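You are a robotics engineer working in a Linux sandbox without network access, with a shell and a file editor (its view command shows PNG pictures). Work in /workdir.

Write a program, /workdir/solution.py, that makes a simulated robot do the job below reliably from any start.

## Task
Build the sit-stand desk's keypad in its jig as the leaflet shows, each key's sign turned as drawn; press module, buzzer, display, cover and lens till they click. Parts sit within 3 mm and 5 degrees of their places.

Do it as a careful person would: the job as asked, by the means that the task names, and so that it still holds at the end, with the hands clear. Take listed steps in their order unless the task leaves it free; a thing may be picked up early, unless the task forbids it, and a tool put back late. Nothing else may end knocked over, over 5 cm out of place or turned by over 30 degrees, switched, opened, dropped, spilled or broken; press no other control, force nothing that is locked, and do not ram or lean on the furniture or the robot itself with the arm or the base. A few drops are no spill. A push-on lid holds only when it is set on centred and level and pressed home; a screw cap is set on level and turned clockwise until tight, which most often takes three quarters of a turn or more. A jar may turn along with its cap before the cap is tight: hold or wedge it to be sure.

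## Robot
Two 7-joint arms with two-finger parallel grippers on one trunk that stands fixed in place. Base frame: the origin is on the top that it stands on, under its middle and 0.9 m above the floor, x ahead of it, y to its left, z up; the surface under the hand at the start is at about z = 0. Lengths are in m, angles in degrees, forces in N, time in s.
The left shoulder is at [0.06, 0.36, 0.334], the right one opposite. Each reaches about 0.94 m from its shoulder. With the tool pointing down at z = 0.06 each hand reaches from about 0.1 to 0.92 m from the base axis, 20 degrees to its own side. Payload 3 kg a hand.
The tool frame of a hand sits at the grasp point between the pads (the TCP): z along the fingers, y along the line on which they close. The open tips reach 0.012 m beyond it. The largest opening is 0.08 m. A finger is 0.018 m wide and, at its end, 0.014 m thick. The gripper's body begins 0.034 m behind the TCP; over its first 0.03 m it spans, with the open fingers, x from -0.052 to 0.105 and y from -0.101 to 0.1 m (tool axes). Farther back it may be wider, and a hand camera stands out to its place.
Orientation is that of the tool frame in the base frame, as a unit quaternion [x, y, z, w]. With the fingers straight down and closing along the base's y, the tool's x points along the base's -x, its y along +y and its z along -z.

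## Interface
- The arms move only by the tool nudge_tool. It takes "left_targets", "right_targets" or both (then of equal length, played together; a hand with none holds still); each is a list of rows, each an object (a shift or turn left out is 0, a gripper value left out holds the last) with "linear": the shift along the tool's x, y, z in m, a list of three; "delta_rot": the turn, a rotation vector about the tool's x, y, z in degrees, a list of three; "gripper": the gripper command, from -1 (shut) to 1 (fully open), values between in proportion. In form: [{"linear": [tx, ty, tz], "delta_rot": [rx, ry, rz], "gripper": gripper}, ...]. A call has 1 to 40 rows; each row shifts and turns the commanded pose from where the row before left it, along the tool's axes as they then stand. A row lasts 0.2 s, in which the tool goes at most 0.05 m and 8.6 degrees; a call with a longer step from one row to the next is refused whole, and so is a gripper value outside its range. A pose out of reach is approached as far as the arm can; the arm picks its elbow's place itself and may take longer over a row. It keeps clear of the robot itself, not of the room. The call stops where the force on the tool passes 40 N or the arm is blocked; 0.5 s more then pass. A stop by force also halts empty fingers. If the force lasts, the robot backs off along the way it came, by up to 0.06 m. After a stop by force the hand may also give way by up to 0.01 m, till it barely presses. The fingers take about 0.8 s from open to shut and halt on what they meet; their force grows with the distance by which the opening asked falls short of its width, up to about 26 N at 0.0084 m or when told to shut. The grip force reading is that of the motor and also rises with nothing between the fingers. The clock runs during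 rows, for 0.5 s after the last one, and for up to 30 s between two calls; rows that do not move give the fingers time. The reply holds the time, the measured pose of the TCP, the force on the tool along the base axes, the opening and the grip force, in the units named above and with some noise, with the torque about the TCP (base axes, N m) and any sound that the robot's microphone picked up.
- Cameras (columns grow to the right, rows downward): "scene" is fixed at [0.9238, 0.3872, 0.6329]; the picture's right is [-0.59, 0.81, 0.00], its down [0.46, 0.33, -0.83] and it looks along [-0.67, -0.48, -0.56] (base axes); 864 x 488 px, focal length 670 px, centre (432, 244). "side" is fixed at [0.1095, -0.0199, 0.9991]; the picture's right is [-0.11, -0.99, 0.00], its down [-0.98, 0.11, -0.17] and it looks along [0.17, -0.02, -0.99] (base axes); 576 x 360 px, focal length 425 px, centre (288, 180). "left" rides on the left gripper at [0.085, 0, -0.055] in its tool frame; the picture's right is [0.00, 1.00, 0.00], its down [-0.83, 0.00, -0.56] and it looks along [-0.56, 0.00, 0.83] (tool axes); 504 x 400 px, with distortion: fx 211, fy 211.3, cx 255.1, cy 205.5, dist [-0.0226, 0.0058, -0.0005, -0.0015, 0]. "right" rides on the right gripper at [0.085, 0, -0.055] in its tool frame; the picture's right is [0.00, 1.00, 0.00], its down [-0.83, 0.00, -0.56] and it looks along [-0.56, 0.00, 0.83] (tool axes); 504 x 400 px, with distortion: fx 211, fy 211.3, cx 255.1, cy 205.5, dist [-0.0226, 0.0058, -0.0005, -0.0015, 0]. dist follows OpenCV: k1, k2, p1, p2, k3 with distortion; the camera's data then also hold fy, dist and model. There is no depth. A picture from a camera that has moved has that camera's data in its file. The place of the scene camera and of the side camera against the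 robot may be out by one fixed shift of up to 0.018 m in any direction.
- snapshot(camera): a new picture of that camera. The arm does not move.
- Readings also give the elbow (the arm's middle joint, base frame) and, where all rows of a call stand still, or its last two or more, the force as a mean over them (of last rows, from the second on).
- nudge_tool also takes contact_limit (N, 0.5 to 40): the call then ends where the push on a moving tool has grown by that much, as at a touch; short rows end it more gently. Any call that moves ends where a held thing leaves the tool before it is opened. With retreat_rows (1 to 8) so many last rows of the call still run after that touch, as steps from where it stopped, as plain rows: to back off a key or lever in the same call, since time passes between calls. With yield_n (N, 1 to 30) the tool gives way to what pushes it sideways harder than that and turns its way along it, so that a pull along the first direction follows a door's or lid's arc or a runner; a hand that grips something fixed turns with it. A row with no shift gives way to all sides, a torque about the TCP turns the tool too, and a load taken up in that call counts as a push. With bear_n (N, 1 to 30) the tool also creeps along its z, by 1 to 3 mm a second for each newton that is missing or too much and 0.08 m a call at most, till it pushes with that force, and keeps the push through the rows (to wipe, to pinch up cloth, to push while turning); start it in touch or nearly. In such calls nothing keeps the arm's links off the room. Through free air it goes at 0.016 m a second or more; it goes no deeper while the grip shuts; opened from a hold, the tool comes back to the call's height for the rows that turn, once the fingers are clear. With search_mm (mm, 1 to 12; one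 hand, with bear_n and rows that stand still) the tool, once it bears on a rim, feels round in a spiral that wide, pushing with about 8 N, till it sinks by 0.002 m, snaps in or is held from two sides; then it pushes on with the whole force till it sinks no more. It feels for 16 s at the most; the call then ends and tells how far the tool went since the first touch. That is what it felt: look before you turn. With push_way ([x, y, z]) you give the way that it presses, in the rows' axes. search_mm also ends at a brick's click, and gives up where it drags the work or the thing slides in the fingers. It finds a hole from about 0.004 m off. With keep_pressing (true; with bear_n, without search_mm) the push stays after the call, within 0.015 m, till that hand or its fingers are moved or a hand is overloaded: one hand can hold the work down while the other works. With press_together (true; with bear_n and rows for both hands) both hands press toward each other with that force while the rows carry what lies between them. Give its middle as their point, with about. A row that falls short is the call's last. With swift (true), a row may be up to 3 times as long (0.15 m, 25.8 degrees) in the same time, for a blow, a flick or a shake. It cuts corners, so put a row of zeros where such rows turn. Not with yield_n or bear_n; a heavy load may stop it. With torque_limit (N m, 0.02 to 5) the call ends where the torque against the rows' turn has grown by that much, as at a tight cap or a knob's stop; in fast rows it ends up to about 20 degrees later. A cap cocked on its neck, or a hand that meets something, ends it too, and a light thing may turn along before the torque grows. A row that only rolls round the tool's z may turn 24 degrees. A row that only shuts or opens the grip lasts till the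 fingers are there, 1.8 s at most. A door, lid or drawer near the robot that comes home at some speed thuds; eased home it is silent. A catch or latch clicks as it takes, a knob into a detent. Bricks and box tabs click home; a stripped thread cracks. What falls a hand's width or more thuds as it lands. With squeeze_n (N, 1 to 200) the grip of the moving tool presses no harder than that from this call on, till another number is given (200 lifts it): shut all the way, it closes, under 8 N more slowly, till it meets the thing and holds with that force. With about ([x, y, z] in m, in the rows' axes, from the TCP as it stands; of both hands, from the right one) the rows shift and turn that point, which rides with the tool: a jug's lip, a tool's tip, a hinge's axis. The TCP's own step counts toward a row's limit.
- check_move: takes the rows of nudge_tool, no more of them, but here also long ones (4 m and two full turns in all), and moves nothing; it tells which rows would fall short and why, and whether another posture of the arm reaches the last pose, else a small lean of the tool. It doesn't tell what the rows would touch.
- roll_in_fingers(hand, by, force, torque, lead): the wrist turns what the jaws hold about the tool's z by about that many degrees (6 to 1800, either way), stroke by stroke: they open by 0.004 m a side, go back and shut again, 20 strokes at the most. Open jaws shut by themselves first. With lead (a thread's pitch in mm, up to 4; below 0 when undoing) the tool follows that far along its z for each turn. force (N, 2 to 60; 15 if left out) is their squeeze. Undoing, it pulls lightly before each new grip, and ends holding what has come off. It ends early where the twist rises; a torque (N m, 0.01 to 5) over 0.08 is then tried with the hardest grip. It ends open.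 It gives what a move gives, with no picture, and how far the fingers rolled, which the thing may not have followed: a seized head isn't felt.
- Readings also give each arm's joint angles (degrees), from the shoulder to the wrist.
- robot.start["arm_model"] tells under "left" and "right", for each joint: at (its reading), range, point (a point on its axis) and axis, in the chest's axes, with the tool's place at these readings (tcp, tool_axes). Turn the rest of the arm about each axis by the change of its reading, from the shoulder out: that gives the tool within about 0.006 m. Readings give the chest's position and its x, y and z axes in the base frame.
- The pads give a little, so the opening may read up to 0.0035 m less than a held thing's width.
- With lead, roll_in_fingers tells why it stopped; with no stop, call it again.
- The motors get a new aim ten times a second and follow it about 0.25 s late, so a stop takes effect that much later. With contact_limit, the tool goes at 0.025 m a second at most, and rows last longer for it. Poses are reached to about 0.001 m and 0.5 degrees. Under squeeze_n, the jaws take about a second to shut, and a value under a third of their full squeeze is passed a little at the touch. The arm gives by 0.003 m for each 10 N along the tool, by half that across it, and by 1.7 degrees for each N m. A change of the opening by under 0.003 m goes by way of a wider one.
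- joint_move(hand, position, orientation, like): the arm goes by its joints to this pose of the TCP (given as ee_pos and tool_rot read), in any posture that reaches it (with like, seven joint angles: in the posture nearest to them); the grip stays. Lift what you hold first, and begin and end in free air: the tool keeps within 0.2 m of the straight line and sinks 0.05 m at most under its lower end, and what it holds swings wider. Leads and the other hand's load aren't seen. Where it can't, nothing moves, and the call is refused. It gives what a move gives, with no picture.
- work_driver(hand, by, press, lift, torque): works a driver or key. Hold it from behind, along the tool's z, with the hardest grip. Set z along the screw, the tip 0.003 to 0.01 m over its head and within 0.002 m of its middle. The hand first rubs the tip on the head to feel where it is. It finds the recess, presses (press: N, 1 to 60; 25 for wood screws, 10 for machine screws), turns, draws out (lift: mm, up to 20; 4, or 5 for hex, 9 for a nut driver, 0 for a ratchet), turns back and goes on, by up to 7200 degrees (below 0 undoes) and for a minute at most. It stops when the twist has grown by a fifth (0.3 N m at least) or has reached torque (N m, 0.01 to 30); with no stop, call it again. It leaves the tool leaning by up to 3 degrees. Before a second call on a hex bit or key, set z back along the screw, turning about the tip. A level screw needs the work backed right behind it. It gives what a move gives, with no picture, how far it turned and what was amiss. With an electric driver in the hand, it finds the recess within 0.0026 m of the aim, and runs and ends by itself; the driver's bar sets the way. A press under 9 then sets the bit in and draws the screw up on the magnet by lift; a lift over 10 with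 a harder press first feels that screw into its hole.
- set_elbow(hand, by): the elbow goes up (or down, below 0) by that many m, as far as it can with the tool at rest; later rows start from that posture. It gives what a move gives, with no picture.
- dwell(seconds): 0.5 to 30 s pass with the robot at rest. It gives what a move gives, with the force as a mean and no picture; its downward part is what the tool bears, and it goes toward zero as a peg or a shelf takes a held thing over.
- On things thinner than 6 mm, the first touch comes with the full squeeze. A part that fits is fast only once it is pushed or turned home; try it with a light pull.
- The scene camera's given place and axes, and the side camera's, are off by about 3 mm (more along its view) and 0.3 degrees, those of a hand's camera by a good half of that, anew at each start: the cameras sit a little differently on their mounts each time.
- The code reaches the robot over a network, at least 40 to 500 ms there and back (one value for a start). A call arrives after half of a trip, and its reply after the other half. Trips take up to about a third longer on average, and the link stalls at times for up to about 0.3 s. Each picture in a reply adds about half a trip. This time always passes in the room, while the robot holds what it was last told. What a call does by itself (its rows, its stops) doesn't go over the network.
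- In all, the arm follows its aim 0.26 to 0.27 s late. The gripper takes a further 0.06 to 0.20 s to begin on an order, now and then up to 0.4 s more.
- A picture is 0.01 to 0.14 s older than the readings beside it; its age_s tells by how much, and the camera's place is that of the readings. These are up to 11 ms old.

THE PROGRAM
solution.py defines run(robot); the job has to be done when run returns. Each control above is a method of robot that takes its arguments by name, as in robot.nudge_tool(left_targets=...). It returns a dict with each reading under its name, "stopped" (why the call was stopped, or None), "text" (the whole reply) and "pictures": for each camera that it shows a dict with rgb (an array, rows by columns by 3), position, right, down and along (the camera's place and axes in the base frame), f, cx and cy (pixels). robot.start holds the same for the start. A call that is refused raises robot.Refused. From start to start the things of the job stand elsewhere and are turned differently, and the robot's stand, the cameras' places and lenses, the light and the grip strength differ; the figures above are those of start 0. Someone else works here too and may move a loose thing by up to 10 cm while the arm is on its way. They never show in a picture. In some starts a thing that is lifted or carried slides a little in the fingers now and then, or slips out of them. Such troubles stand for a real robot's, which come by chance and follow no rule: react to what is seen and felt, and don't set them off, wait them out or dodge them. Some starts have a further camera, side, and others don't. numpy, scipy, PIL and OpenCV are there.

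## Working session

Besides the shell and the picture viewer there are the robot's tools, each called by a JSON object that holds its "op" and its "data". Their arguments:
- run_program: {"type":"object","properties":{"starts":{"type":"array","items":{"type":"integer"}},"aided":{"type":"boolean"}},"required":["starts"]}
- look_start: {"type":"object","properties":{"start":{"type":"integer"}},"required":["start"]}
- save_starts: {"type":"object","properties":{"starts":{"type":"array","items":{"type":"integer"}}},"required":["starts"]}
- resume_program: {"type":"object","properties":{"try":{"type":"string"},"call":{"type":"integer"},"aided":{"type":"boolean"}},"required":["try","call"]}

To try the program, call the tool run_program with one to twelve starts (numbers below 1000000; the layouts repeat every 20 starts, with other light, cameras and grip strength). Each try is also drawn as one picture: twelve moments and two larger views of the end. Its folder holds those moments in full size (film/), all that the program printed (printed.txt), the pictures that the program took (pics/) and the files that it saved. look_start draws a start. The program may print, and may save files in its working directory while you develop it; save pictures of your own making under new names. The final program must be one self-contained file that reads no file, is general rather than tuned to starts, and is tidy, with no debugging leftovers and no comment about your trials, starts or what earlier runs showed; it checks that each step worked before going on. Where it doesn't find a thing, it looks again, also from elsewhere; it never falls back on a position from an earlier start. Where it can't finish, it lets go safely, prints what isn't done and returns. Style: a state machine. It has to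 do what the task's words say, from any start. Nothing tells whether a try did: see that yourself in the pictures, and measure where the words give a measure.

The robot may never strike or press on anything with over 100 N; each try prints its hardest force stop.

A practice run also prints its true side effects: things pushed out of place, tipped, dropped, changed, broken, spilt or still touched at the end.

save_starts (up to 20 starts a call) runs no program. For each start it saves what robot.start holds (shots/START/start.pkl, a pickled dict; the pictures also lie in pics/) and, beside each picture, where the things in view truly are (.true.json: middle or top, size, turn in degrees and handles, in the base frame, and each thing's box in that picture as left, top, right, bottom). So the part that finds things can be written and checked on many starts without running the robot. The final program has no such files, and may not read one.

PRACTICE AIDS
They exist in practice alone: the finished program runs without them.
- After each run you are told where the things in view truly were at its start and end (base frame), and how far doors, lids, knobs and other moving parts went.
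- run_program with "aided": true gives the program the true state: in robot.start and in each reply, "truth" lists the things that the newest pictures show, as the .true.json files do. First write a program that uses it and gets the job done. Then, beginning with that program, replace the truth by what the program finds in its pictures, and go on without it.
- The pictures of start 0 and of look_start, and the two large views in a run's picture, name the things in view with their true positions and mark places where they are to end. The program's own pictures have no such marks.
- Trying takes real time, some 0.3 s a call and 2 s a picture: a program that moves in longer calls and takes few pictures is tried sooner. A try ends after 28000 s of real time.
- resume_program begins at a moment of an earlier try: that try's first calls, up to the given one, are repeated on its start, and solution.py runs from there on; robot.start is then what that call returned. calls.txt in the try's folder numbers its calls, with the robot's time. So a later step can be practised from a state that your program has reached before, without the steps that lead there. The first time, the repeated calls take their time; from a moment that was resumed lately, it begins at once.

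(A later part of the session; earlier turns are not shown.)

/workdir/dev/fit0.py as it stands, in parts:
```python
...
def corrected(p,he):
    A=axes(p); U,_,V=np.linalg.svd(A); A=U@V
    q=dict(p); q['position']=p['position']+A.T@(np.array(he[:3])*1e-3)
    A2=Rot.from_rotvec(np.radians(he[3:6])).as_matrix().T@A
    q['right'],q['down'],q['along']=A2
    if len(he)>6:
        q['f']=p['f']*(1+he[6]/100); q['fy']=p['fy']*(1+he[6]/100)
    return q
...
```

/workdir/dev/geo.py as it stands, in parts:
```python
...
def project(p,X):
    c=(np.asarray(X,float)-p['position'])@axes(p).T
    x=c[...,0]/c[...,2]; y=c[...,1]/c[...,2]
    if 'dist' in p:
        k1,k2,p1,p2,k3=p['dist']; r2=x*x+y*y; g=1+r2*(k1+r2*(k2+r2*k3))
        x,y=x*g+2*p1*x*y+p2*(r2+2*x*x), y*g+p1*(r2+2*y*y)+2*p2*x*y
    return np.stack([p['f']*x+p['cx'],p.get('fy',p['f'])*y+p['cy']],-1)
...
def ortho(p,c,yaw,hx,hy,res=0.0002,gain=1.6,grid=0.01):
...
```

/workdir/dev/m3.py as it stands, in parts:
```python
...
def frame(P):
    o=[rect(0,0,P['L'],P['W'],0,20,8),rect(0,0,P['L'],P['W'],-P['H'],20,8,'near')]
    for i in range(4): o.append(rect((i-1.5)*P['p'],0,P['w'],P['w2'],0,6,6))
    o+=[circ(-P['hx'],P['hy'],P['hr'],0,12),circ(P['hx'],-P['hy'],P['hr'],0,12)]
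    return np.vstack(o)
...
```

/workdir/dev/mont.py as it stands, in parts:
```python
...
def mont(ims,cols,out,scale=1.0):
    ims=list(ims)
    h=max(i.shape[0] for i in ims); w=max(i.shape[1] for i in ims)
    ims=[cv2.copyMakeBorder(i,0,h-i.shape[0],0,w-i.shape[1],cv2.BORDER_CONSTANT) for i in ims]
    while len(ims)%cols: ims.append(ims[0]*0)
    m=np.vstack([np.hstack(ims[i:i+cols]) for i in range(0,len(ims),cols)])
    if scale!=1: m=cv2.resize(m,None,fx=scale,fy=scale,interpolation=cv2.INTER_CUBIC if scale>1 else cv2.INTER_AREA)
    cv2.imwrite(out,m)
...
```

View /workdir/v/a.png

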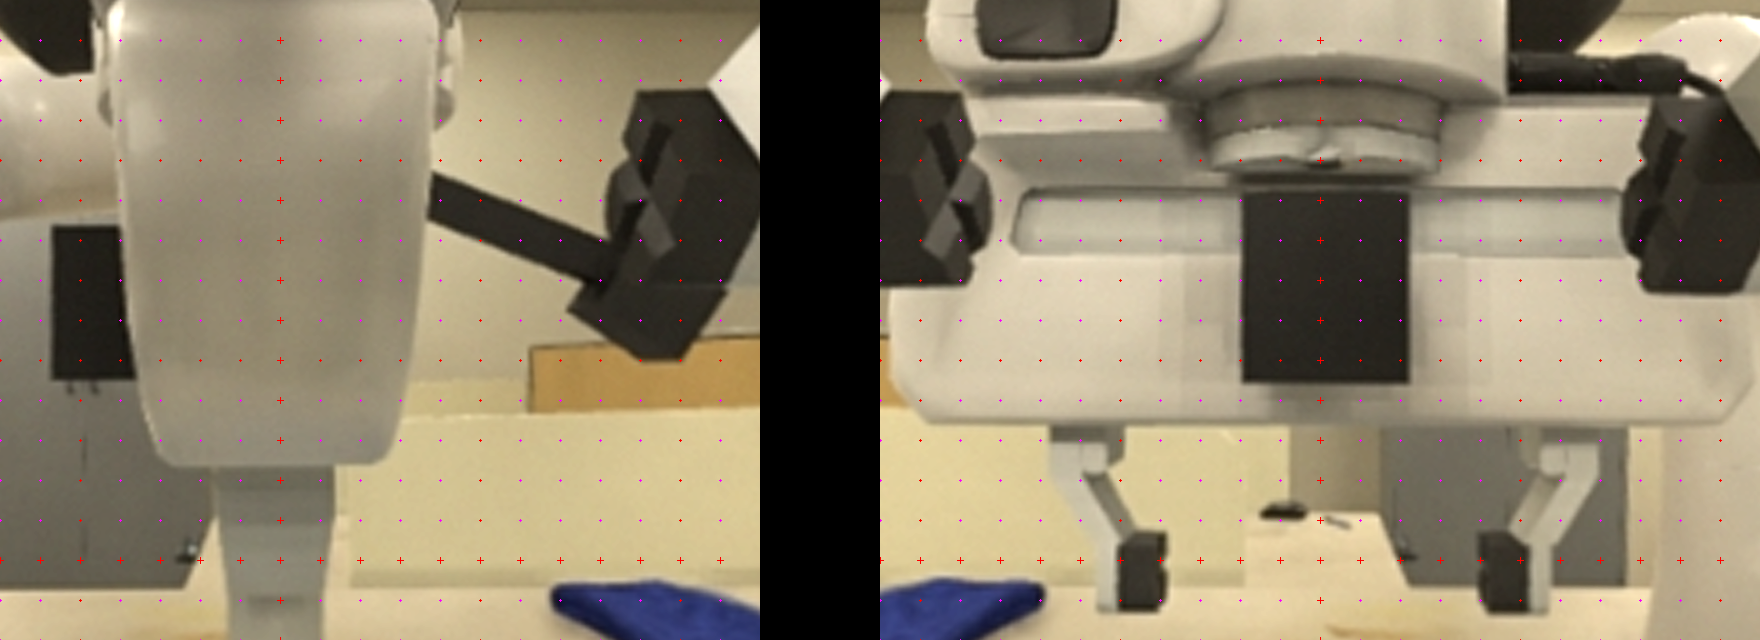

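```bash
cd /workdir; cat > dev/m6.py <<'EOF'
from fit0 import *
sh=pickle.load(open('runs/003_start0/shots.pkl','rb')); V=[s['pic'] for s in sh]
P2=pickle.load(open('dev/P2.pkl','rb')); he=[P2['he%d'%i] for i in range(7)]
C=[corrected(p,he) for p in V]
ims=[ortho(C[24],[0.34084,-0.14332,0.02502],82.35,0.012,0.012,0.00005,grid=0.002),ortho(C[27],[0.35778,-0.00507,0.02497],141.64,0.012,0.012,0.00005,grid=0.002),ortho(C[24],[0.3268,-0.0772,0.025],-171,0.012,0.012,0.00005,grid=0.002)]
sc=pickle.load(open('shots/9/start.pkl','rb'))['pictures']['scene']
def plane(p,o,ex,ey,x0,x1,y0,y1,res,grid=0.05):
    xs=np.arange(x0,x1,res); ys=np.arange(y1,y0,-res)
    X=np.array(o)+xs[None,:,None]*np.array(ex)+ys[:,None,None]*np.array(ey)
    uv=project(p,X).astype(np.float32)
    im=cv2.convertScaleAbs(cv2.remap(p['rgb'][:,:,::-1].copy(),uv[...,0],uv[...,1],cv2.INTER_CUBIC),alpha=1.6)
    for i in np.arange(np.ceil(x0/grid),x1/grid):
        for j in np.arange(np.ceil(y0/grid),y1/grid):
            cv2.drawMarker(im,(int(round((i*grid-x0)/res)),int(round((y1-j*grid)/res))),(0,0,255),cv2.MARKER_CROSS,9 if i==0 or j==0 else 3,1)
    return im
sc2=pickle.load(open('shots/16/start.pkl','rb'))['pictures']['side']
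ims.append(plane(sc2,[0,0,0],[1,0,0],[0,0,1],-0.2,0.28,-0.03,0.45,0.001))
ims.append(plane(sc,[0,0,0],[-0.68,0.73,0],[0,0,1],-0.2,0.28,-0.03,0.45,0.001))
s4=pickle.load(open('shots/4/start.pkl','rb'))['pictures']['scene']
ims.append(plane(s4,[0,0,0],[0,-1,0],[1,0,0],-0.48,0.48,-0.2,0.28,0.001))
mont([np.hstack(ims[:4]),np.hstack(ims[4:])],1,'v/a.png')
EOF
python3 dev/m6.py
```

```text
(no output)
```

View /workdir/v/a.png

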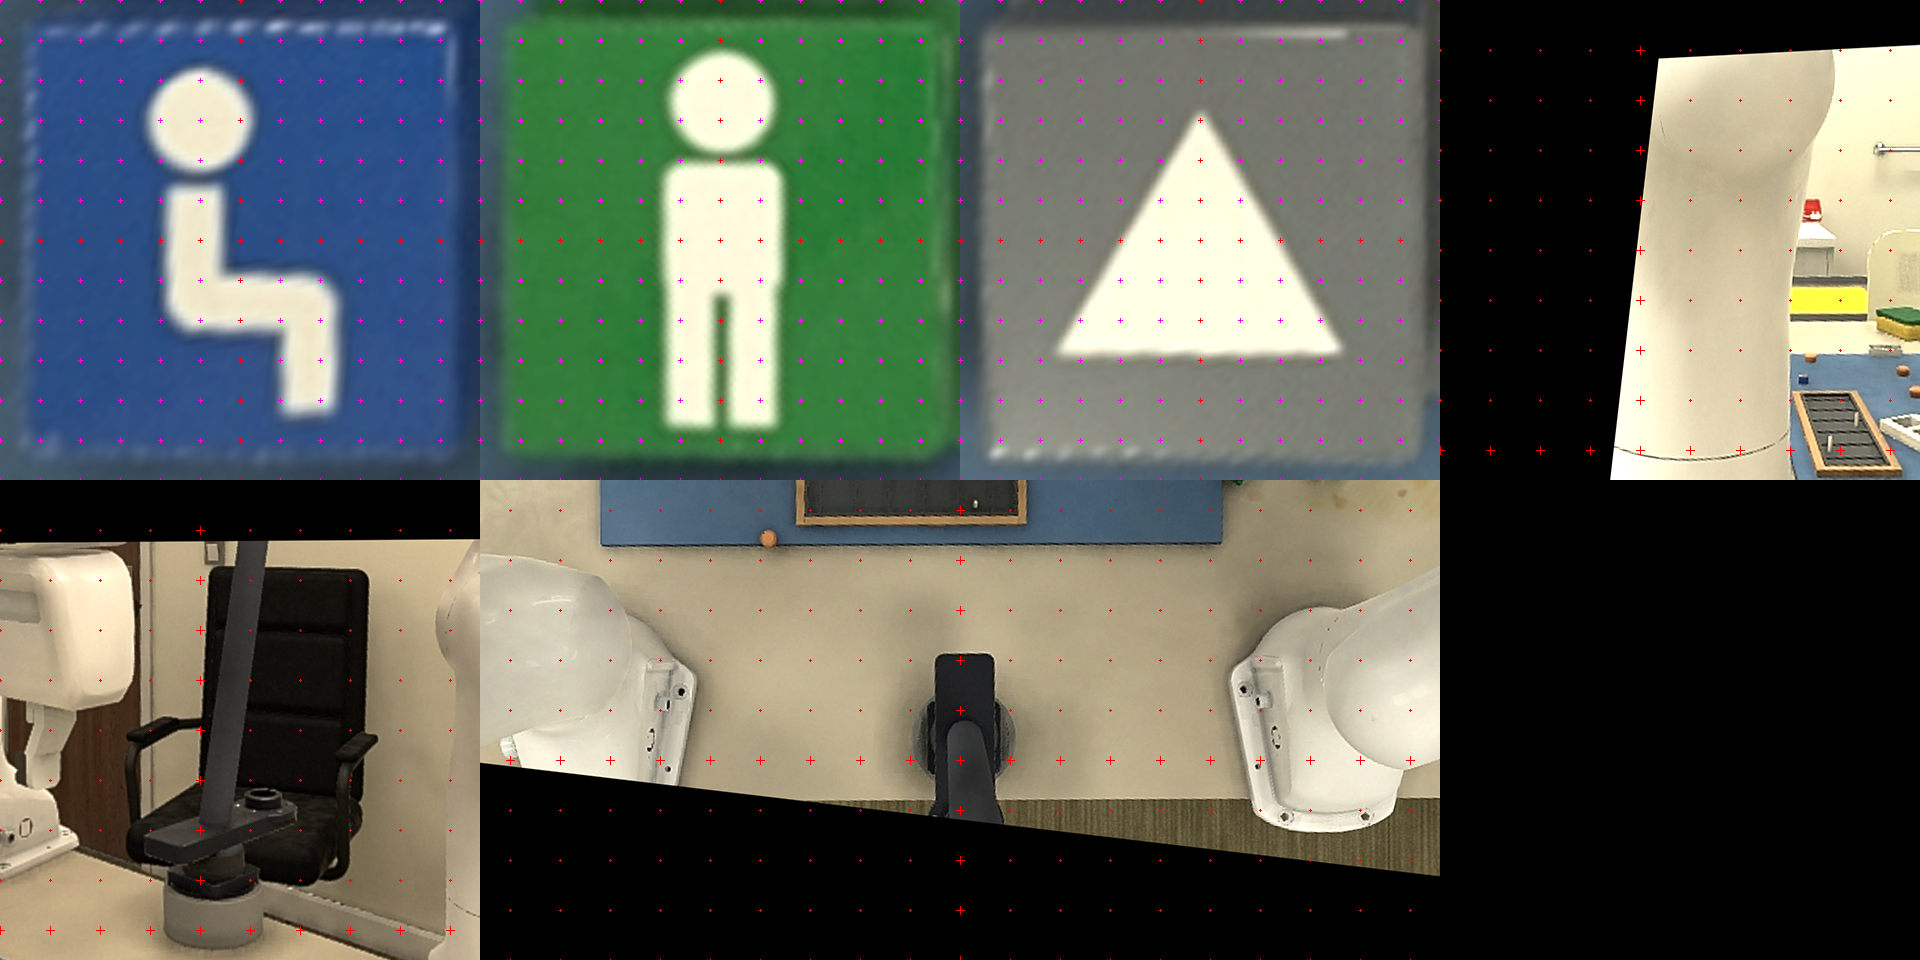

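```bash
cd /workdir; mkdir -p src; cat > src/a_geometry.py <<'EOF'
import itertools
from dataclasses import dataclass, field

import cv2
import numpy as np
from scipy.spatial.transform import Rotation

MM = 0.001
X, Y, Z = np.eye(3)


# ---------------------------------------------------------------- geometry

def unit(v):
    return v / (np.linalg.norm(v, axis=-1, keepdims=True) + 1e-12)


def turn(axis, degrees=1.0):
    """Rotation matrix about an axis; with one argument, from a rotation vector in degrees."""
    return Rotation.from_rotvec(np.asarray(axis, float) * degrees, degrees=True).as_matrix()


def turn_of(rotation):
    return Rotation.from_matrix(rotation).as_rotvec(degrees=True)


def wrap(degrees, period=360.0):
    return (degrees + period / 2) % period - period / 2


def angle_between(a, b):
    return float(np.degrees(np.arccos(np.clip(unit(a) @ unit(b), -1, 1))))


def swing(a, b):
    """Rotation vector (degrees) of the shortest turn from direction a to direction b."""
    return unit(np.cross(a, b)) * angle_between(a, b)


def make_pose(position=(0, 0, 0), rotation=None):
    pose = np.eye(4)
    pose[:3, 3] = position
    if rotation is not None:
        pose[:3, :3] = rotation
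    return pose


def flat_pose(position, yaw):
    return make_pose(position, turn(Z, yaw))


def inverse(pose):
    return make_pose(-pose[:3, :3].T @ pose[:3, 3], pose[:3, :3].T)


def apply(pose, points):
    return np.asarray(points) @ pose[:3, :3].T + pose[:3, 3]


def shifted(pose, shift):
    return make_pose(pose[:3, 3] + shift, pose[:3, :3])


def yaw_of(pose):
    return float(np.degrees(np.arctan2(pose[1, 0] - pose[0, 1], pose[0, 0] + pose[1, 1])))


def tilt_of(pose):
    return angle_between(pose[:3, 2], Z)


def gap_between(a, b):
    """Distance and angle between two poses."""
    return (float(np.linalg.norm(a[:3, 3] - b[:3, 3])),
            float(np.linalg.norm(turn_of(a[:3, :3].T @ b[:3, :3]))))


@dataclass
class Block:
    """A solid box, or a cylinder along its z."""
    pose: np.ndarray
    half: np.ndarray
    round: bool = False

    @staticmethod
    def of(x, y, z, round=False):
        """From three (low, high) ranges in mm."""
        ranges = np.sort(np.array([x, y, z], float)) * MM
        return Block(make_pose(ranges.mean(1)), np.ptp(ranges, axis=1) / 2, round)

    def at(self, pose, grow=0.0):
        return Block(pose @ self.pose, self.half + grow, self.round)

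    def distance(self, points):
        """Distance from the surface, below zero inside."""
        local = np.abs(apply(inverse(self.pose), points))
        beyond = local - self.half
        if self.round:
            beyond = np.c_[np.hypot(local[:, 0], local[:, 1]) - self.half[0], beyond[:, 2]]
        return np.linalg.norm(np.maximum(beyond, 0), axis=1) + np.minimum(beyond.max(1), 0)

    def hides(self, points, eye):
        """Which of the points the block hides from the eye."""
        to_local = inverse(self.pose)
        start = apply(to_local, points)
        way = apply(to_local, eye) - start + 1e-12
        a, b = (-self.half - start) / way, (self.half - start) / way
        enter, leave = np.minimum(a, b).max(1), np.maximum(a, b).min(1)
        if self.round:
            length = (way[:, :2] ** 2).sum(1)
            nearest = -(start[:, :2] * way[:, :2]).sum(1) / length
            miss = ((start[:, :2] + nearest[:, None] * way[:, :2]) ** 2).sum(1)
            chord = np.sqrt(np.maximum(self.half[0] ** 2 - miss, 0) / length)
            enter, leave = np.maximum(enter, nearest - chord), np.minimum(leave, nearest + chord)
        return np.maximum(enter, 0) < np.minimum(leave, 1)

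    def skin(self, spacing):
        """Points spread over the surface of the block's box."""
        ticks = [np.linspace(-h, h, int(np.ceil(2 * h / spacing)) + 1) for h in self.half]
        grid = np.stack(np.meshgrid(*ticks), -1).reshape(-1, 3)
        return apply(self.pose, grid[(np.abs(grid) > self.half - 1e-9).any(1)])
EOF
cat > src/b_shapes.py <<'EOF'


# ---------------------------------------------------------------- the parts' shapes

class Shape:
    """A rigid thing as a camera sees it: points along its edges, and the solids that hide them.

    Measures are given in mm. An edge point shows when either of its two normals faces the camera.
    """

    def __init__(self, spacing):
        self.spacing = spacing
        self.edges = np.zeros((0, 4, 3))
        self.blocks = []
        self.hull = []

    def add(self, points, tangents, first, second):
        rows = np.stack(np.broadcast_arrays(np.asarray(points) * MM, tangents, first, second), 1)
        self.edges = np.concatenate([self.edges, rows])
        return self

    def line(self, a, b, first=Z, second=Z):
        a, b = np.array(a, float), np.array(b, float)
        count = max(1, int(np.linalg.norm(b - a) / self.spacing))
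        along = (np.arange(count)[:, None] + 1) / (count + 1)
        return self.add(a + (b - a) * along, unit(b - a), first, second)

    def polygon(self, corners, z):
        for a, b in zip(corners, corners[1:] + corners[:1]):
            self.line((*a, z), (*b, z))
        return self

    def rect(self, x, y, length, width, z, face=Z, wall=0):
        """A level rectangle. It shows with its face, or with its wall (1 outer, -1 inner)."""
        centre, half = np.array([x, y, z], float), np.array([length, width, 0]) / 2
        for out, along in ((X, Y), (Y, X), (-X, Y), (-Y, X)):
            middle = centre + out * half
            self.line(middle - along * half, middle + along * half, face, wall * out)
        return self

    def circle(self, x, y, radius, z, face=Z, wall=0):
        angles = np.linspace(0, 2 * np.pi, max(10, int(6.3 * radius / self.spacing)), endpoint=False)
        out = np.c_[np.cos(angles), np.sin(angles), 0 * angles]
        return self.add([x, y, z] + radius * out, np.cross(Z, out), face, wall * out)

    def solid(self, length, width, low, high, round=False):
        self.blocks.append(Block.of((-length / 2, length / 2), (-width / 2, width / 2), (low, high), round))
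        return self

    def box(self, length, width, low, high, foot=True):
        self.rect(0, 0, length, width, high, Z, 1).solid(length, width, low, high)
        if foot:
            self.rect(0, 0, length, width, low, -Z, 1)
        for i, j in itertools.product((-1, 1), repeat=2):
            corner = (i * length / 2, j * width / 2)
            if high - low > 3:
                self.line((*corner, low), (*corner, high), i * X, j * Y)
        return self

    def drum(self, radius, low, high, foot=True):
        self.circle(0, 0, radius, high, Z, 1).solid(2 * radius, 2 * radius, low, high, round=True)
        return self.circle(0, 0, radius, low, -Z, 1) if foot else self

    def blocks_at(self, pose, grow=0.0):
        return [block.at(pose, grow) for block in self.blocks]

    def seen_from(self, eye):
        """The edge points that show from an eye in the shape's own frame, and their tangents."""
        to_eye = unit(eye - self.edges[:, 0])
        facing = np.einsum('nij,nj->ni', self.edges[:, 2:], to_eye).max(1) > 0.15
        points, tangents = self.edges[facing, 0], self.edges[facing, 1]
        for block in self.blocks:
            radius, reach = block.half[0], np.hypot(*eye[:2])
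            if block.round and block.half[2] > 2 * MM and reach > 0.4 * np.linalg.norm(eye):
                angles = np.arctan2(eye[1], eye[0]) + np.array([-1, 1]) * np.arccos(radius / reach)
                sides = [[radius * np.cos(a), radius * np.sin(a), z * block.half[2]]
                         for a in angles for z in np.linspace(-0.7, 0.7, 5)]
                points = np.r_[points, apply(block.pose, sides)]
                tangents = np.r_[tangents, np.tile(Z, (len(sides), 1))]
        shown = np.ones(len(points), bool)
        for block in self.blocks:
            shown &= ~block.at(np.eye(4), -0.3 * MM).hides(points, eye)
        return points[shown], tangents[shown]


NONE = np.zeros(3)
KEYS_X = (-22, 12, 46, 80)
PINS = ((-5, 18.5), (63, -18.5))
DISPLAY_AT, MODULE_AT, BUZZER_AT, FRAME_AT = (-68, 10.4), (-89, -14.4), (-57, -14.4), (29, 0)
SIGNS = {
    'arrow': (None, [(0, 6.6), (7.2, -5.6), (-7.2, -5.6)]),
    'sit': ((-2, 6, 2.6), [(-3.6, 2.7), (-0.9, 2.7), (-0.9, -1.7), (4.6, -1.9), (4.8, -8.7), (2.1, -8.7),
                           (2.1, -4.5), (-3.4, -4.3)]),
    'stand': ((0, 6.9, 2.55), [(-2.9, 3.9), (2.9, 3.9), (2.8, -9.3), (-2.8, -9.3)]),
}


def jig_shape():
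    """The wooden jig with the keypad's shell in it; its origin is level with the wood's top."""
    return Shape(5).rect(0, 0, 227.2, 75.2, 0, NONE, -1).rect(0, 0, 227.2, 75.2, 0, NONE, 1) \
        .rect(0, 0, 211.2, 59.2, 0)


def board_shape():
    shape = Shape(2.5).rect(0, 0, 201.6, 49.8, 1.6, NONE, -1).solid(202, 50, 0, 1.6)
    for x in KEYS_X:
        shape.circle(x, 0, 10.56, 3.7, NONE, -1).circle(x, 0, 8.44, 3.7, NONE, 1).circle(x, 0, 6.1, 1.9)
    shape.circle(*BUZZER_AT, 8.0, 3.7, NONE, -1).circle(*BUZZER_AT, 6.3, 3.7, NONE, 1)
    for x, y in PINS:
        shape.circle(x, y, 2.6, 1.6)
    return shape


def frame_shape():
    shape = Shape(3).box(134.8, 46, 0, 10.5)
    for x in KEYS_X:
        shape.rect(x - FRAME_AT[0], 0, 26.75, 26.75, 10.5)
    for x, y in PINS:
        shape.circle(x - FRAME_AT[0], y, 2.5, 10.5)
    return shape


def cover_shape():
    shape = Shape(3).box(209.7, 58, 0, 13.7).rect(*DISPLAY_AT, 43.8, 22.2, 13.7)
    for x in KEYS_X:
        shape.rect(x, 0, 23.7, 23.7, 13.7)
    return shape


def key_shape(sign):
    head, body = SIGNS[sign]
    shape = Shape(1.6).box(26.1, 26.1, 0, 4.1).box(21.6, 21.6, 4.1, 15.6, foot=False).polygon(body, 15.6)
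    return shape.circle(*head, 15.6) if head else shape


SHAPES = {
    'jig': jig_shape(),
    'board': board_shape(),
    'module': Shape(1.2).box(17.8, 11.8, 0, 8.4).rect(0, 0, 11.9, 9, 9.5).solid(12, 9, 8, 9.5),
    'buzzer': Shape(1.0).drum(5.7, 0, 9.4).circle(0, 0, 1.2, 9.4),
    'display': Shape(2).box(45.8, 23.9, 0, 10).rect(0, 0, 43.5, 21.6, 10),
    'dome': Shape(1.0).drum(7.9, 0, 7.2).drum(5.4, 7.2, 9.6, foot=False),
    'frame': frame_shape(),
    'arrow': key_shape('arrow'),
    'sit': key_shape('sit'),
    'stand': key_shape('stand'),
    'cover': cover_shape(),
    'lens': Shape(2).box(49.6, 27, 4, 5.7).solid(43, 21, 0, 4),
}
EOF
cat > src/c_vision.py <<'EOF'


# ---------------------------------------------------------------- pictures and edge fitting

def gripper_blocks(opening):
    """The fingers and the hand's body in the tool frame."""
    inner = opening / MM / 2
    blocks = [Block.of((-24, 24), (-102, 102), (-100, -34))]
    for side in (-1, 1):
        blocks.append(Block.of((-9, 9), (side * inner, side * (inner + 14)), (-7, 12)))
        blocks.append(Block.of((-10, 10), (side * (inner + 8), side * (inner + 21)), (-18, -3)))
        blocks.append(Block.of((-11, 11), (side * (inner + 10), side * (inner + 28)), (-34, -18)))
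    return blocks


class View:
    """One picture of a hand camera, with the pose of the tool that carried it."""

    def __init__(self, picture, tool, opening, mount):
        self.rgb = cv2.GaussianBlur(np.asarray(picture['rgb'], np.float32), (0, 0), 0.5)
        axes = Rotation.from_matrix(np.c_[picture['right'], picture['down'], picture['along']])
        self.stated = make_pose(picture['position'], axes.as_matrix())
        self.focal = np.array([picture['f'], picture.get('fy', picture['f'])])
        self.centre = np.array([picture['cx'], picture['cy']])
        self.distortion = np.array(picture.get('dist', np.zeros(5)), float)
        self.tool = tool
        self.blocks = [block.at(tool, 1.0 * MM) for block in gripper_blocks(opening)]
        self.remount(mount)

    def remount(self, mount):
        """Corrects the stated camera by a shift, a turn and a change of scale in its own frame."""
        self.camera = self.stated @ make_pose(mount[:3], turn(mount[3:6]))
        self.eye = self.camera[:3, 3]
        self.zoom = 1 + mount[6]

    def project(self, points):
        local = (np.asarray(points) - self.eye) @ self.camera[:3, :3]
        depth = np.maximum(local[..., 2], 1e-3)
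        x, y = np.clip(local[..., 0] / depth, -3, 3), np.clip(local[..., 1] / depth, -3, 3)
        k1, k2, p1, p2, k3 = self.distortion
        r2 = np.minimum(x * x + y * y, 3)
        radial = 1 + r2 * (k1 + r2 * (k2 + r2 * k3))
        bent = np.stack([x * radial + 2 * p1 * x * y + p2 * (r2 + 2 * x * x),
                         y * radial + p1 * (r2 + 2 * y * y) + 2 * p2 * x * y], -1)
        return bent * self.focal * self.zoom + self.centre

    def rays(self, pixels):
        plain = (np.asarray(pixels, float).reshape(-1, 1, 2) - self.centre) / (self.focal * self.zoom)
        ideal = cv2.undistortPoints(plain, np.eye(3), self.distortion)[:, 0]
        return unit(np.c_[ideal, np.ones(len(ideal))] @ self.camera[:3, :3].T)

    def on_level(self, pixels, z):
        rays = self.rays(pixels)
        return self.eye + rays * (z - self.eye[2]) / np.minimum(rays[:, 2:], -1e-3)

    def sample(self, pixels):
        pixels = np.asarray(pixels, np.float32)
        return cv2.remap(self.rgb, pixels[..., 0], pixels[..., 1], cv2.INTER_CUBIC, None, cv2.BORDER_REPLICATE)

    def shows(self, points, blocks=()):
        pixels = self.project(points)
        shown = ((pixels > 4) & (pixels < np.array(self.rgb.shape[1::-1]) - 5)).all(1)
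        for block in [*self.blocks, *blocks]:
            shown &= ~block.hides(points, self.eye)
        return shown

    def find_edges(self, points, tangents, reach):
        """Looks across each model edge: where the picture's edge lies, its normal and its strength."""
        pixels = self.project(points)
        along = unit(self.project(points + 1e-4 * tangents) - pixels)
        normals = np.c_[-along[:, 1], along[:, 0]]
        steps = np.arange(-reach - 1, reach + 1.01, 0.25)
        across = pixels[:, None] + normals[:, None] * steps[:, None]
        profile = sum(self.sample(across + k * along[:, None]) for k in (-1, 0, 1)) / 3
        slope = np.linalg.norm(profile[:, 4:] - profile[:, :-4], axis=2)
        before, middle, after = slope[:, :-2], slope[:, 1:-1], slope[:, 2:]
        steps = steps[3:-3]
        peaks = np.where((middle > before) & (middle >= after), middle, 0)
        best = np.arange(len(points)), (np.sqrt(peaks) * np.exp(-(steps / reach) ** 2)).argmax(1)
        bend = np.minimum(before[best] - 2 * middle[best] + after[best], -1e-6)
        offsets = steps[best[1]] + 0.25 * np.clip(0.5 * (before[best] - after[best]) / bend, -1, 1)
        return pixels + normals * offsets[:, None], normals, peaks[best]


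@dataclass
class Fit:
    pose: np.ndarray
    score: float
    count: int


def fit_shape(shape, start, views, freedom, reaches=(5, 3, 2, 1.5), blocks=(), axes=np.eye(3), mount=None):
    """Moves a shape until its edges lie on the pictures' edges.

    freedom holds how far it may plausibly be from start: three shifts (mm) and three turns
    (degrees) along axes. If mount is given, the camera's mount is fitted too and changed in place.
    The score is the share of the edge points that found a clear edge right under them.
    """
    scale = np.r_[np.array(freedom[:3]) * MM, freedom[3:]]
    if mount is not None:
        scale = np.r_[scale, [3 * MM] * 3, [0.3] * 3, 0.002]
        first_mount = mount.copy()
    pivot = apply(start, shape.edges[:, 0].mean(0))

    def pose_for(state):
        change = state * scale
        if mount is not None:
            mount[:] = first_mount + change[6:]
            for view in views:
                view.remount(mount)
        rotation = turn(axes @ change[3:6])
        return make_pose(pivot - rotation @ pivot + axes @ change[:3], rotation) @ start

    def misses(state):
        pose = pose_for(state)
        return np.concatenate([((view.project(apply(pose, points)) - found) * normals).sum(1)
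                               for view, points, found, normals in matches])

    state = np.zeros(len(scale))
    for reach in reaches:
        pose, matches, strengths = pose_for(state), [], []
        for view in views:
            points, tangents = shape.seen_from(apply(inverse(pose), view.eye))
            shown = view.shows(apply(pose, points), blocks) if len(points) else np.zeros(0, bool)
            if shown.any():
                found, normals, strength = view.find_edges(
                    apply(pose, points[shown]), tangents[shown] @ pose[:3, :3].T, reach)
                matches.append((view, points[shown], found, normals))
                strengths.append(strength)
        if not matches:
            return Fit(pose, 0.0, 0)
        trust = np.clip((np.concatenate(strengths) - 2) / 8, 0, 1)
        miss = misses(state)
        slopes = np.stack([(misses(state + step) - miss) / 1e-3 for step in 1e-3 * np.eye(len(state))], 1)
        change = np.zeros(len(state))
        for width in (reach / 2, reach / 3, reach / 4, reach / 4):
            weights = trust / (1 + ((miss + slopes @ change) / width) ** 2) / (2 * width) ** 2
            weighted = slopes.T * weights
            change = -np.linalg.solve(weighted @ slopes + np.eye(len(state)), weighted @ miss + state)
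        state = state + change
    score = np.mean(trust * np.exp(-(misses(state) / 0.8) ** 2))
    return Fit(pose_for(state), float(score), len(trust))
EOF
cat > src/d_arm.py <<'EOF'


# ---------------------------------------------------------------- arms

DOWN = np.diag([-1.0, 1.0, -1.0])
CAMERA_AT = np.array([0.085, 0.0, -0.055])
FULL_OPENING = 0.08
TIP = 12 * MM


class Trouble(Exception):
    """A step did not go as planned; the job takes it up again."""


def tool_pose(position, yaw, pitch=0.0):
    """The tool pointing down; a pitch above zero lifts the camera's side."""
    return make_pose(position, turn(Z, yaw) @ turn(Y, pitch) @ DOWN)


class Arm:
    """One arm: keeps track of its commanded pose and turns poses into rows."""

    def __init__(self, robot, side):
        self.robot, self.side = robot, side
        self.sign = 1 if side == 'left' else -1
        start = robot.start
        self.shoulder = np.array(start['chest position']) + start['arm_model'][side]['point'][0]
        self.mount = np.zeros(7)
        self.width = FULL_OPENING
        self.read(start)
        self.aim = self.pose

    def read(self, reply):
        self.reply = reply
        self.pose = make_pose(reply[self.side + '_ee_pos'],
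                              Rotation.from_quat(reply[self.side + '_tool_rot']).as_matrix())
        self.opening = reply[self.side + '_opening']

    def wrist(self, pose):
        """A pose as yaw and lean; the yaw is counted the way that the wrist can get there."""
        lean = swing(-Z, pose[:3, 2])
        yaw = yaw_of(make_pose(rotation=turn(-lean) @ pose[:3, :3] @ DOWN))
        reach = pose[:3, 3] - self.shoulder
        middle = np.degrees(np.arctan2(reach[1], reach[0])) - 45 * self.sign
        return middle + wrap(yaw - middle), lean, abs(wrap(yaw - middle))

    def path(self, start, goals, step, turn_step=7.5):
        poses = []
        for goal in goals:
            (yaw0, lean0, _), (yaw1, lean1, _) = self.wrist(start), self.wrist(goal)
            distance, angle = gap_between(start, goal)
            if angle < 30:
                yaw1 = yaw0 + wrap(yaw1 - yaw0)
            sweep = abs(yaw1 - yaw0) + np.linalg.norm(lean1 - lean0)
            count = max(1, int(np.ceil(max(distance / step, sweep / turn_step) - 1e-6)))
            for t in np.arange(1, count + 1) / count:
                rotation = turn(lean0 + t * (lean1 - lean0)) @ turn(Z, yaw0 + t * (yaw1 - yaw0)) @ DOWN
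                poses.append(make_pose(start[:3, 3] + t * (goal[:3, 3] - start[:3, 3]), rotation))
            start = goal
        return poses

    @staticmethod
    def rows(start, poses):
        steps = [inverse(a) @ b for a, b in zip([start] + poses, poses)]
        return [{'linear': s[:3, 3].tolist(), 'delta_rot': turn_of(s[:3, :3]).tolist()} for s in steps]

    def send(self, rows, end, **options):
        """Runs rows that should end at a pose. Tells whether they did."""
        self.read(self.robot.nudge_tool(**{self.side + '_targets': rows}, **options))
        distance, angle = gap_between(self.pose, end)
        arrived = not self.reply['stopped'] and distance < 6 * MM and angle < 2
        self.aim = end if arrived else self.pose
        return arrived

    def move(self, *goals, step=0.04, **options):
        poses = self.path(self.aim, goals, step)
        for first in range(0, len(poses), 40):
            piece = poses[first:first + 40]
            if not self.send(self.rows(self.aim, piece), piece[-1], **options):
                return False
        return True

    def can_reach(self, *goals):
        rows = self.rows(self.aim, self.path(self.aim, goals, 0.5, 45))
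        try:
            reply = self.robot.check_move(**{self.side + '_targets': rows})
        except self.robot.Refused:
            return False
        return 'short' not in reply['text']

    def set_width(self, width):
        self.width = float(np.clip(width, 0, FULL_OPENING))
        self.send([{'gripper': 2 * self.width / FULL_OPENING - 1}, {}, {}], self.aim)

    def look(self, opening=None):
        picture = self.robot.snapshot(camera=self.side)['pictures'][self.side]
        return View(picture, self.pose, self.width if opening is None else opening, self.mount)
EOF
cat > dev/recorder.py <<'EOF'


# ================= development only
import pickle as _pickle, traceback as _tb, time as _time
_LOG = open('log.txt', 'w', buffering=1) if not globals().get('_OFFLINE') else None
def log(*a):
    print(*[np.round(x, 4).tolist() if isinstance(x, np.ndarray) else (round(float(x), 4) if isinstance(x, float) else x) for x in a], file=_LOG)
class _Rec:
    def __init__(s, robot):
        s._r = robot; s.start = robot.start; s.Refused = robot.Refused; s._n = 0
        s._f = open('calls.pkl', 'wb'); _pickle.dump(robot.start, s._f)
    def __getattr__(s, name):
        def call(**kw):
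            r = getattr(s._r, name)(**kw); s._n += 1
            _pickle.dump((name, kw, r), s._f); s._f.flush()
            lines = [l for l in r['text'].split('\n') if not l.startswith(('left_', 'right_', 'chest', 'clock', 'taken', 'left joints', 'right joints'))]
            if lines and name != 'snapshot' and not (name == 'check_move' and 'short' not in r['text']):
                log(f'   [{s._n} {name} t={r.get("clock")}]', ' | '.join(lines)[:330])
            s.last = r
            if r.get('truth'): s.truth = r['truth']
            return r
        return call
_run = run
def run(robot):
    rec = _Rec(robot); t0 = _time.time(); c0 = _time.process_time()
    globals()['REC'] = rec
    try:
        _run(rec)
    except Exception:
        log(_tb.format_exc()); print(_tb.format_exc()[-600:])
    log('real s', round(_time.time() - t0), 'cpu s', round(_time.process_time() - c0), 'calls', rec._n)
EOF
cat > dev/build.sh <<'EOF'
#!/bin/bash
# usage: build.sh [files after the library...]
cd /workdir; cat "$@" > solution.py; python3 -m py_compile solution.py && wc -l solution.py
EOF
chmod +x dev/build.sh
cat > dev/e1.py <<'EOF'

NAMES={'circuit board':'board','radio module':'module','buzzer':'buzzer','height display':'display','key dome':'dome','key frame':'frame','arrow keycap':'arrow','sit keycap':'sit','stand keycap':'stand','keypad cover':'cover','display lens':'lens'}
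def pp(P): return np.r_[np.round(P[:3,3]*1e3,2),np.round(turn_of(P[:3,:3]@turn(Z,-yaw_of(P)))[:2],2),round(yaw_of(P),2)]
def err(arm,goal): return np.r_[np.round((arm.pose[:3,3]-goal[:3,3])*1e3,2),np.round(turn_of(arm.pose[:3,:3]@goal[:3,:3].T),2)]
def run(robot):
    L,R=Arm(robot,'left'),Arm(robot,'right')
    for a in (L,R):
        p=a.pose[:3,3]; a.move(tool_pose([p[0],p[1],0.35],0),tool_pose([0.38,p[1],0.35],0),tool_pose([0.33,0.52*a.sign,0.3],0))
    rng=np.random.default_rng(0)
    for a in (R,L):
      for k,mode in enumerate(['plain','dither','lift','dither2']*2):
        goal=tool_pose([0.25,-0.05+rng.uniform(-0.08,0.08),0.06],-90*a.sign)
        a.move(shifted(goal,[0.1,0.05,0.02])); a.move(shifted(goal,[0,0,0.02]),goal)
        es=[err(a,goal)]
        for it in range(4):
            e=goal[:3,3]-a.pose[:3,3]; r=turn_of(goal[:3,:3]@a.pose[:3,:3].T)
            aim=make_pose(a.aim[:3,3]+e,turn(r)@a.aim[:3,:3])
            if mode=='plain': a.move(aim)
            elif mode=='lift': a.move(shifted(aim,[0.003,0.003,0.003]),shifted(aim,[0.003,0.003,0.003]),aim)
            elif mode=='dither':
                if it==0: aim=a.aim
                a.move(*[shifted(aim,amp*MM*np.array([np.cos(i*np.pi/2),np.sin(i*np.pi/2),0.5*np.cos(i*np.pi/2+1)])) for i,amp in enumerate(np.linspace(3,0.3,12))],aim)
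            else:
                if it==0: aim=a.aim
                a.move(*[shifted(aim,amp*MM*np.array([np.cos(i*np.pi/3),np.sin(i*np.pi/3),0])) for i,amp in enumerate(np.linspace(2,0.3,15))],aim)
            es.append(err(a,goal))
        log(a.side,mode,' | '.join(' '.join('%.1f'%v for v in e[[0,1,2,5]]) for e in es))
        g2=shifted(goal,[0,0,-0.003]); a.move(shifted(a.aim,[0,0,-0.003]),step=0.001); log('      down 3:',err(a,g2))
      a.move(shifted(a.aim,[0,0,0.1]),tool_pose([0.33,0.52*a.sign,0.3],0))
    log(robot.check_move(right_targets=[dict(linear=[0,0,0.1])])['text'])
    log(R.move(shifted(R.aim,[0,0,-0.1]))); R.set_width(0); log(R.reply['text'])
EOF
dev/build.sh src/[a-d]_*.py dev/e1.py dev/recorder.py
```

```text
571 solution.py
```

{"op": "run_program", "data": {"starts": [0]}}

```text
start 0: the program ran to its end; ended at 256 s after 119 calls; force stops 0; side effects: none; picture: runs/005_start0/film.png
truly, at the start (base frame, m): circuit board middle [0.43, 0.085, 0.019], turned -90.0 degrees; key dome middle [0.428, -0.05, 0.013], turned -112.0 degrees; key dome middle [0.367, 0.257, 0.013], turned 53.0 degrees; key dome middle [0.262, 0.181, 0.013], turned 91.0 degrees; key dome middle [0.305, 0.059, 0.013], turned -161.0 degrees; key frame middle [0.214, 0.258, 0.013], turned -15.0 degrees; arrow keycap middle [0.327, -0.077, 0.016], turned -171.0 degrees; arrow keycap middle [0.2, -0.346, 0.016], turned -29.0 degrees; sit keycap middle [0.341, -0.143, 0.016], turned 82.0 degrees; stand keycap middle [0.358, -0.005, 0.016], turned 141.0 degrees; radio module middle [0.336, 0.106, 0.013], turned -151.0 degrees; buzzer middle [0.368, 0.151, 0.013], turned -95.0 degrees; height display middle [0.284, 0.107, 0.013], turned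 -11.0 degrees; keypad cover middle [0.453, -0.18, 0.015], turned 87.0 degrees; display lens middle [0.34, -0.312, 0.019], turned -90.0 degrees; spray bottle trigger middle [0.689, 0.221, 0.225], turned to -0.0 degrees (shut 0.0, open 20.0)
truly, at the end (base frame, m): circuit board middle [0.43, 0.085, 0.019], turned -90.0 degrees; key dome middle [0.428, -0.05, 0.013], turned -112.0 degrees; key dome middle [0.367, 0.257, 0.013], turned 53.0 degrees; key dome middle [0.262, 0.181, 0.013], turned 91.0 degrees; key dome middle [0.305, 0.059, 0.013], turned -161.0 degrees; key frame middle [0.214, 0.258, 0.013], turned -15.0 degrees; arrow keycap middle [0.327, -0.077, 0.016], turned -171.0 degrees; arrow keycap middle [0.2, -0.346, 0.016], turned -29.0 degrees; sit keycap middle [0.341, -0.143, 0.016], turned 82.0 degrees; stand keycap middle [0.358, -0.005, 0.016], turned 141.0 degrees; radio module middle [0.336, 0.106, 0.013], turned -151.0 degrees; buzzer middle [0.368, 0.151, 0.013], turned -95.0 degrees; height display middle [0.284, 0.107, 0.013], turned -11.0 degrees; keypad cover middle [0.453, -0.18, 0.015], turned 87.0 degrees; display lens middle [0.34, -0.312, 0.019], turned -90.0 degrees; sponge middle [0.43, 0.41, 0.016]
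truly, parts that move: spray bottle trigger turns from 0 (shut) to 20 (open) degrees: -0 at the start, -0 to -0 on the way, -0 at the end
```

```bash
cd /workdir; grep -v "^left_\|chest\|right_\(tool\|mom\|joint\|elbow\)" $(ls -d runs/* | tail -1)/log.txt
```

```text
right plain -1.5 0.7 -0.1 0.0 | 0.5 0.3 -0.5 0.0 | 0.4 -1.2 -0.7 0.0 | 0.1 1.2 0.3 0.0 | 0.6 0.4 0.4 0.0
      down 3: [0.3, 0.39, 0.0, -0.16, -0.32, 0.0]
right dither 0.8 1.5 -0.7 0.0 | 0.4 -0.1 -0.2 0.0 | -0.5 0.6 -1.2 0.0 | -0.4 -0.8 1.3 0.2 | -0.1 -0.1 -1.3 0.0
      down 3: [0.9, 0.73, -0.6, 0.08, -0.41, 0.16]
right lift -0.6 1.3 0.6 0.1 | 0.4 -1.1 -0.9 0.1 | 0.4 0.5 0.4 -0.4 | -0.8 -0.4 0.6 0.1 | 0.6 -0.6 -0.8 0.1
      down 3: [0.6, -0.16, -1.4, 0.08, -0.08, 0.08]
right dither2 -1.2 1.9 -0.8 0.1 | -0.1 -0.1 -1.2 0.1 | 0.1 -0.1 1.2 0.1 | 0.0 0.6 -0.7 -0.2 | 0.2 0.3 0.0 -0.2
      down 3: [0.2, -0.54, 0.5, -0.08, 0.08, -0.16]
right plain -1.6 -0.4 -2.2 -0.2 | 1.0 -0.1 0.7 0.2 | -0.5 0.6 0.3 0.1 | 1.1 0.3 0.5 0.1 | 0.4 -0.4 0.3 0.1
      down 3: [-0.7, -1.22, 0.4, -0.0, -0.16, 0.08]
right dither 0.2 -0.8 0.0 0.0 | 0.9 -0.2 -0.7 0.1 | -0.5 0.1 0.0 0.1 | 0.6 -0.3 -0.1 0.1 | -0.8 0.2 0.3 -0.4
      down 3: [-0.9, 0.26, -0.5, 0.0, 0.0, -0.4]
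right lift -0.9 -1.6 -0.1 0.2 | 0.7 0.7 -0.3 0.2 | 0.8 0.2 0.0 -0.4 | 0.4 -0.1 0.4 0.1 | -1.2 0.4 -0.1 0.1
      down 3: [-0.4, -0.56, -1.4, 0.08, -0.08, 0.08]
right dither2 0.5 0.9 -1.9 0.2 | 1.4 -0.4 -0.9 0.2 | -0.3 -0.6 0.4 0.2 | -0.2 1.0 0.2 -0.3 | -0.3 -0.1 -0.8 0.1
      down 3: [-0.4, -0.12, -0.4, 0.08, -0.08, 0.08]
left plain -1.5 -0.1 -0.4 -0.0 | 0.8 -0.2 -0.3 0.2 | 0.3 0.5 -0.4 -0.0 | 0.1 0.8 0.5 -0.0 | 0.1 -0.7 0.5 0.2
      down 3: [0.0, -0.88, 0.5, -0.16, 0.32, -0.0]
left dither -1.1 -1.2 1.0 0.2 | 0.1 0.5 0.7 0.2 | -0.2 -0.8 0.0 0.2 | 0.2 0.8 -0.8 -0.4 | 0.2 0.1 -0.2 0.1
      down 3: [0.6, -0.61, 0.2, -0.08, 0.08, 0.08]
left lift 0.6 0.5 0.5 0.1 | -0.6 0.3 -0.2 0.1 | 0.8 -0.5 0.4 -0.2 | -0.8 -0.8 0.3 -0.2 | 0.5 0.7 -0.1 0.2
      down 3: [0.5, 0.66, -1.1, -0.08, 0.08, 0.16]
left dither2 0.3 -0.0 0.2 0.1 | 0.3 -0.1 0.3 0.1 | -0.5 0.1 -0.2 0.1 | 1.1 -0.8 0.3 -0.2 | -0.4 0.6 -0.7 -0.2
      down 3: [-0.5, 0.56, -0.3, 0.08, -0.08, -0.16]
left plain -0.8 -1.1 1.9 -0.2 | 0.2 0.0 -0.5 0.3 | 0.6 0.3 -0.5 -0.2 | 0.0 -0.4 0.6 -0.2 | 0.5 0.2 -0.9 -0.2
      down 3: [0.8, 0.72, -1.2, 0.08, -0.08, -0.16]
left dither 1.6 -0.5 0.6 -0.2 | 0.2 -0.8 0.6 -0.2 | 0.6 -0.1 -0.2 -0.2 | -0.1 0.0 -0.1 0.3 | -1.0 0.2 -0.2 -0.2
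      down 3: [-0.2, 1.13, 0.0, 0.08, -0.08, -0.16]
left lift 0.9 -0.1 1.4 -0.0 | -0.5 0.9 -1.6 -0.1 | -0.2 -0.9 0.0 -0.1 | -0.6 -0.1 0.1 -0.0 | 0.9 0.5 -0.1 0.1
      down 3: [1.0, 0.16, 1.0, -0.08, -0.08, 0.08]
left dither2 0.4 -1.0 1.6 0.2 | 0.7 -0.4 0.5 0.2 | -0.3 -0.6 -0.2 0.2 | 0.3 0.2 0.5 -0.3 | -0.7 -0.0 -0.5 0.1
      down 3: [-0.7, -0.1, -0.7, -0.08, -0.08, 0.08]
every row is in reach
True
clock: 256.4
right_ee_pos: [0.3288, -0.5197, 0.1984]
right_force: [0.0, -0.5, -0.8]
right_mean force: [0.18, -0.09, 0.31]
right_opening: 0.0
right_finger_force: 20.0
right joints allow a turn about the tool's z of: [190.0, -230.0]
real s 221 cpu s 0 calls 119
```

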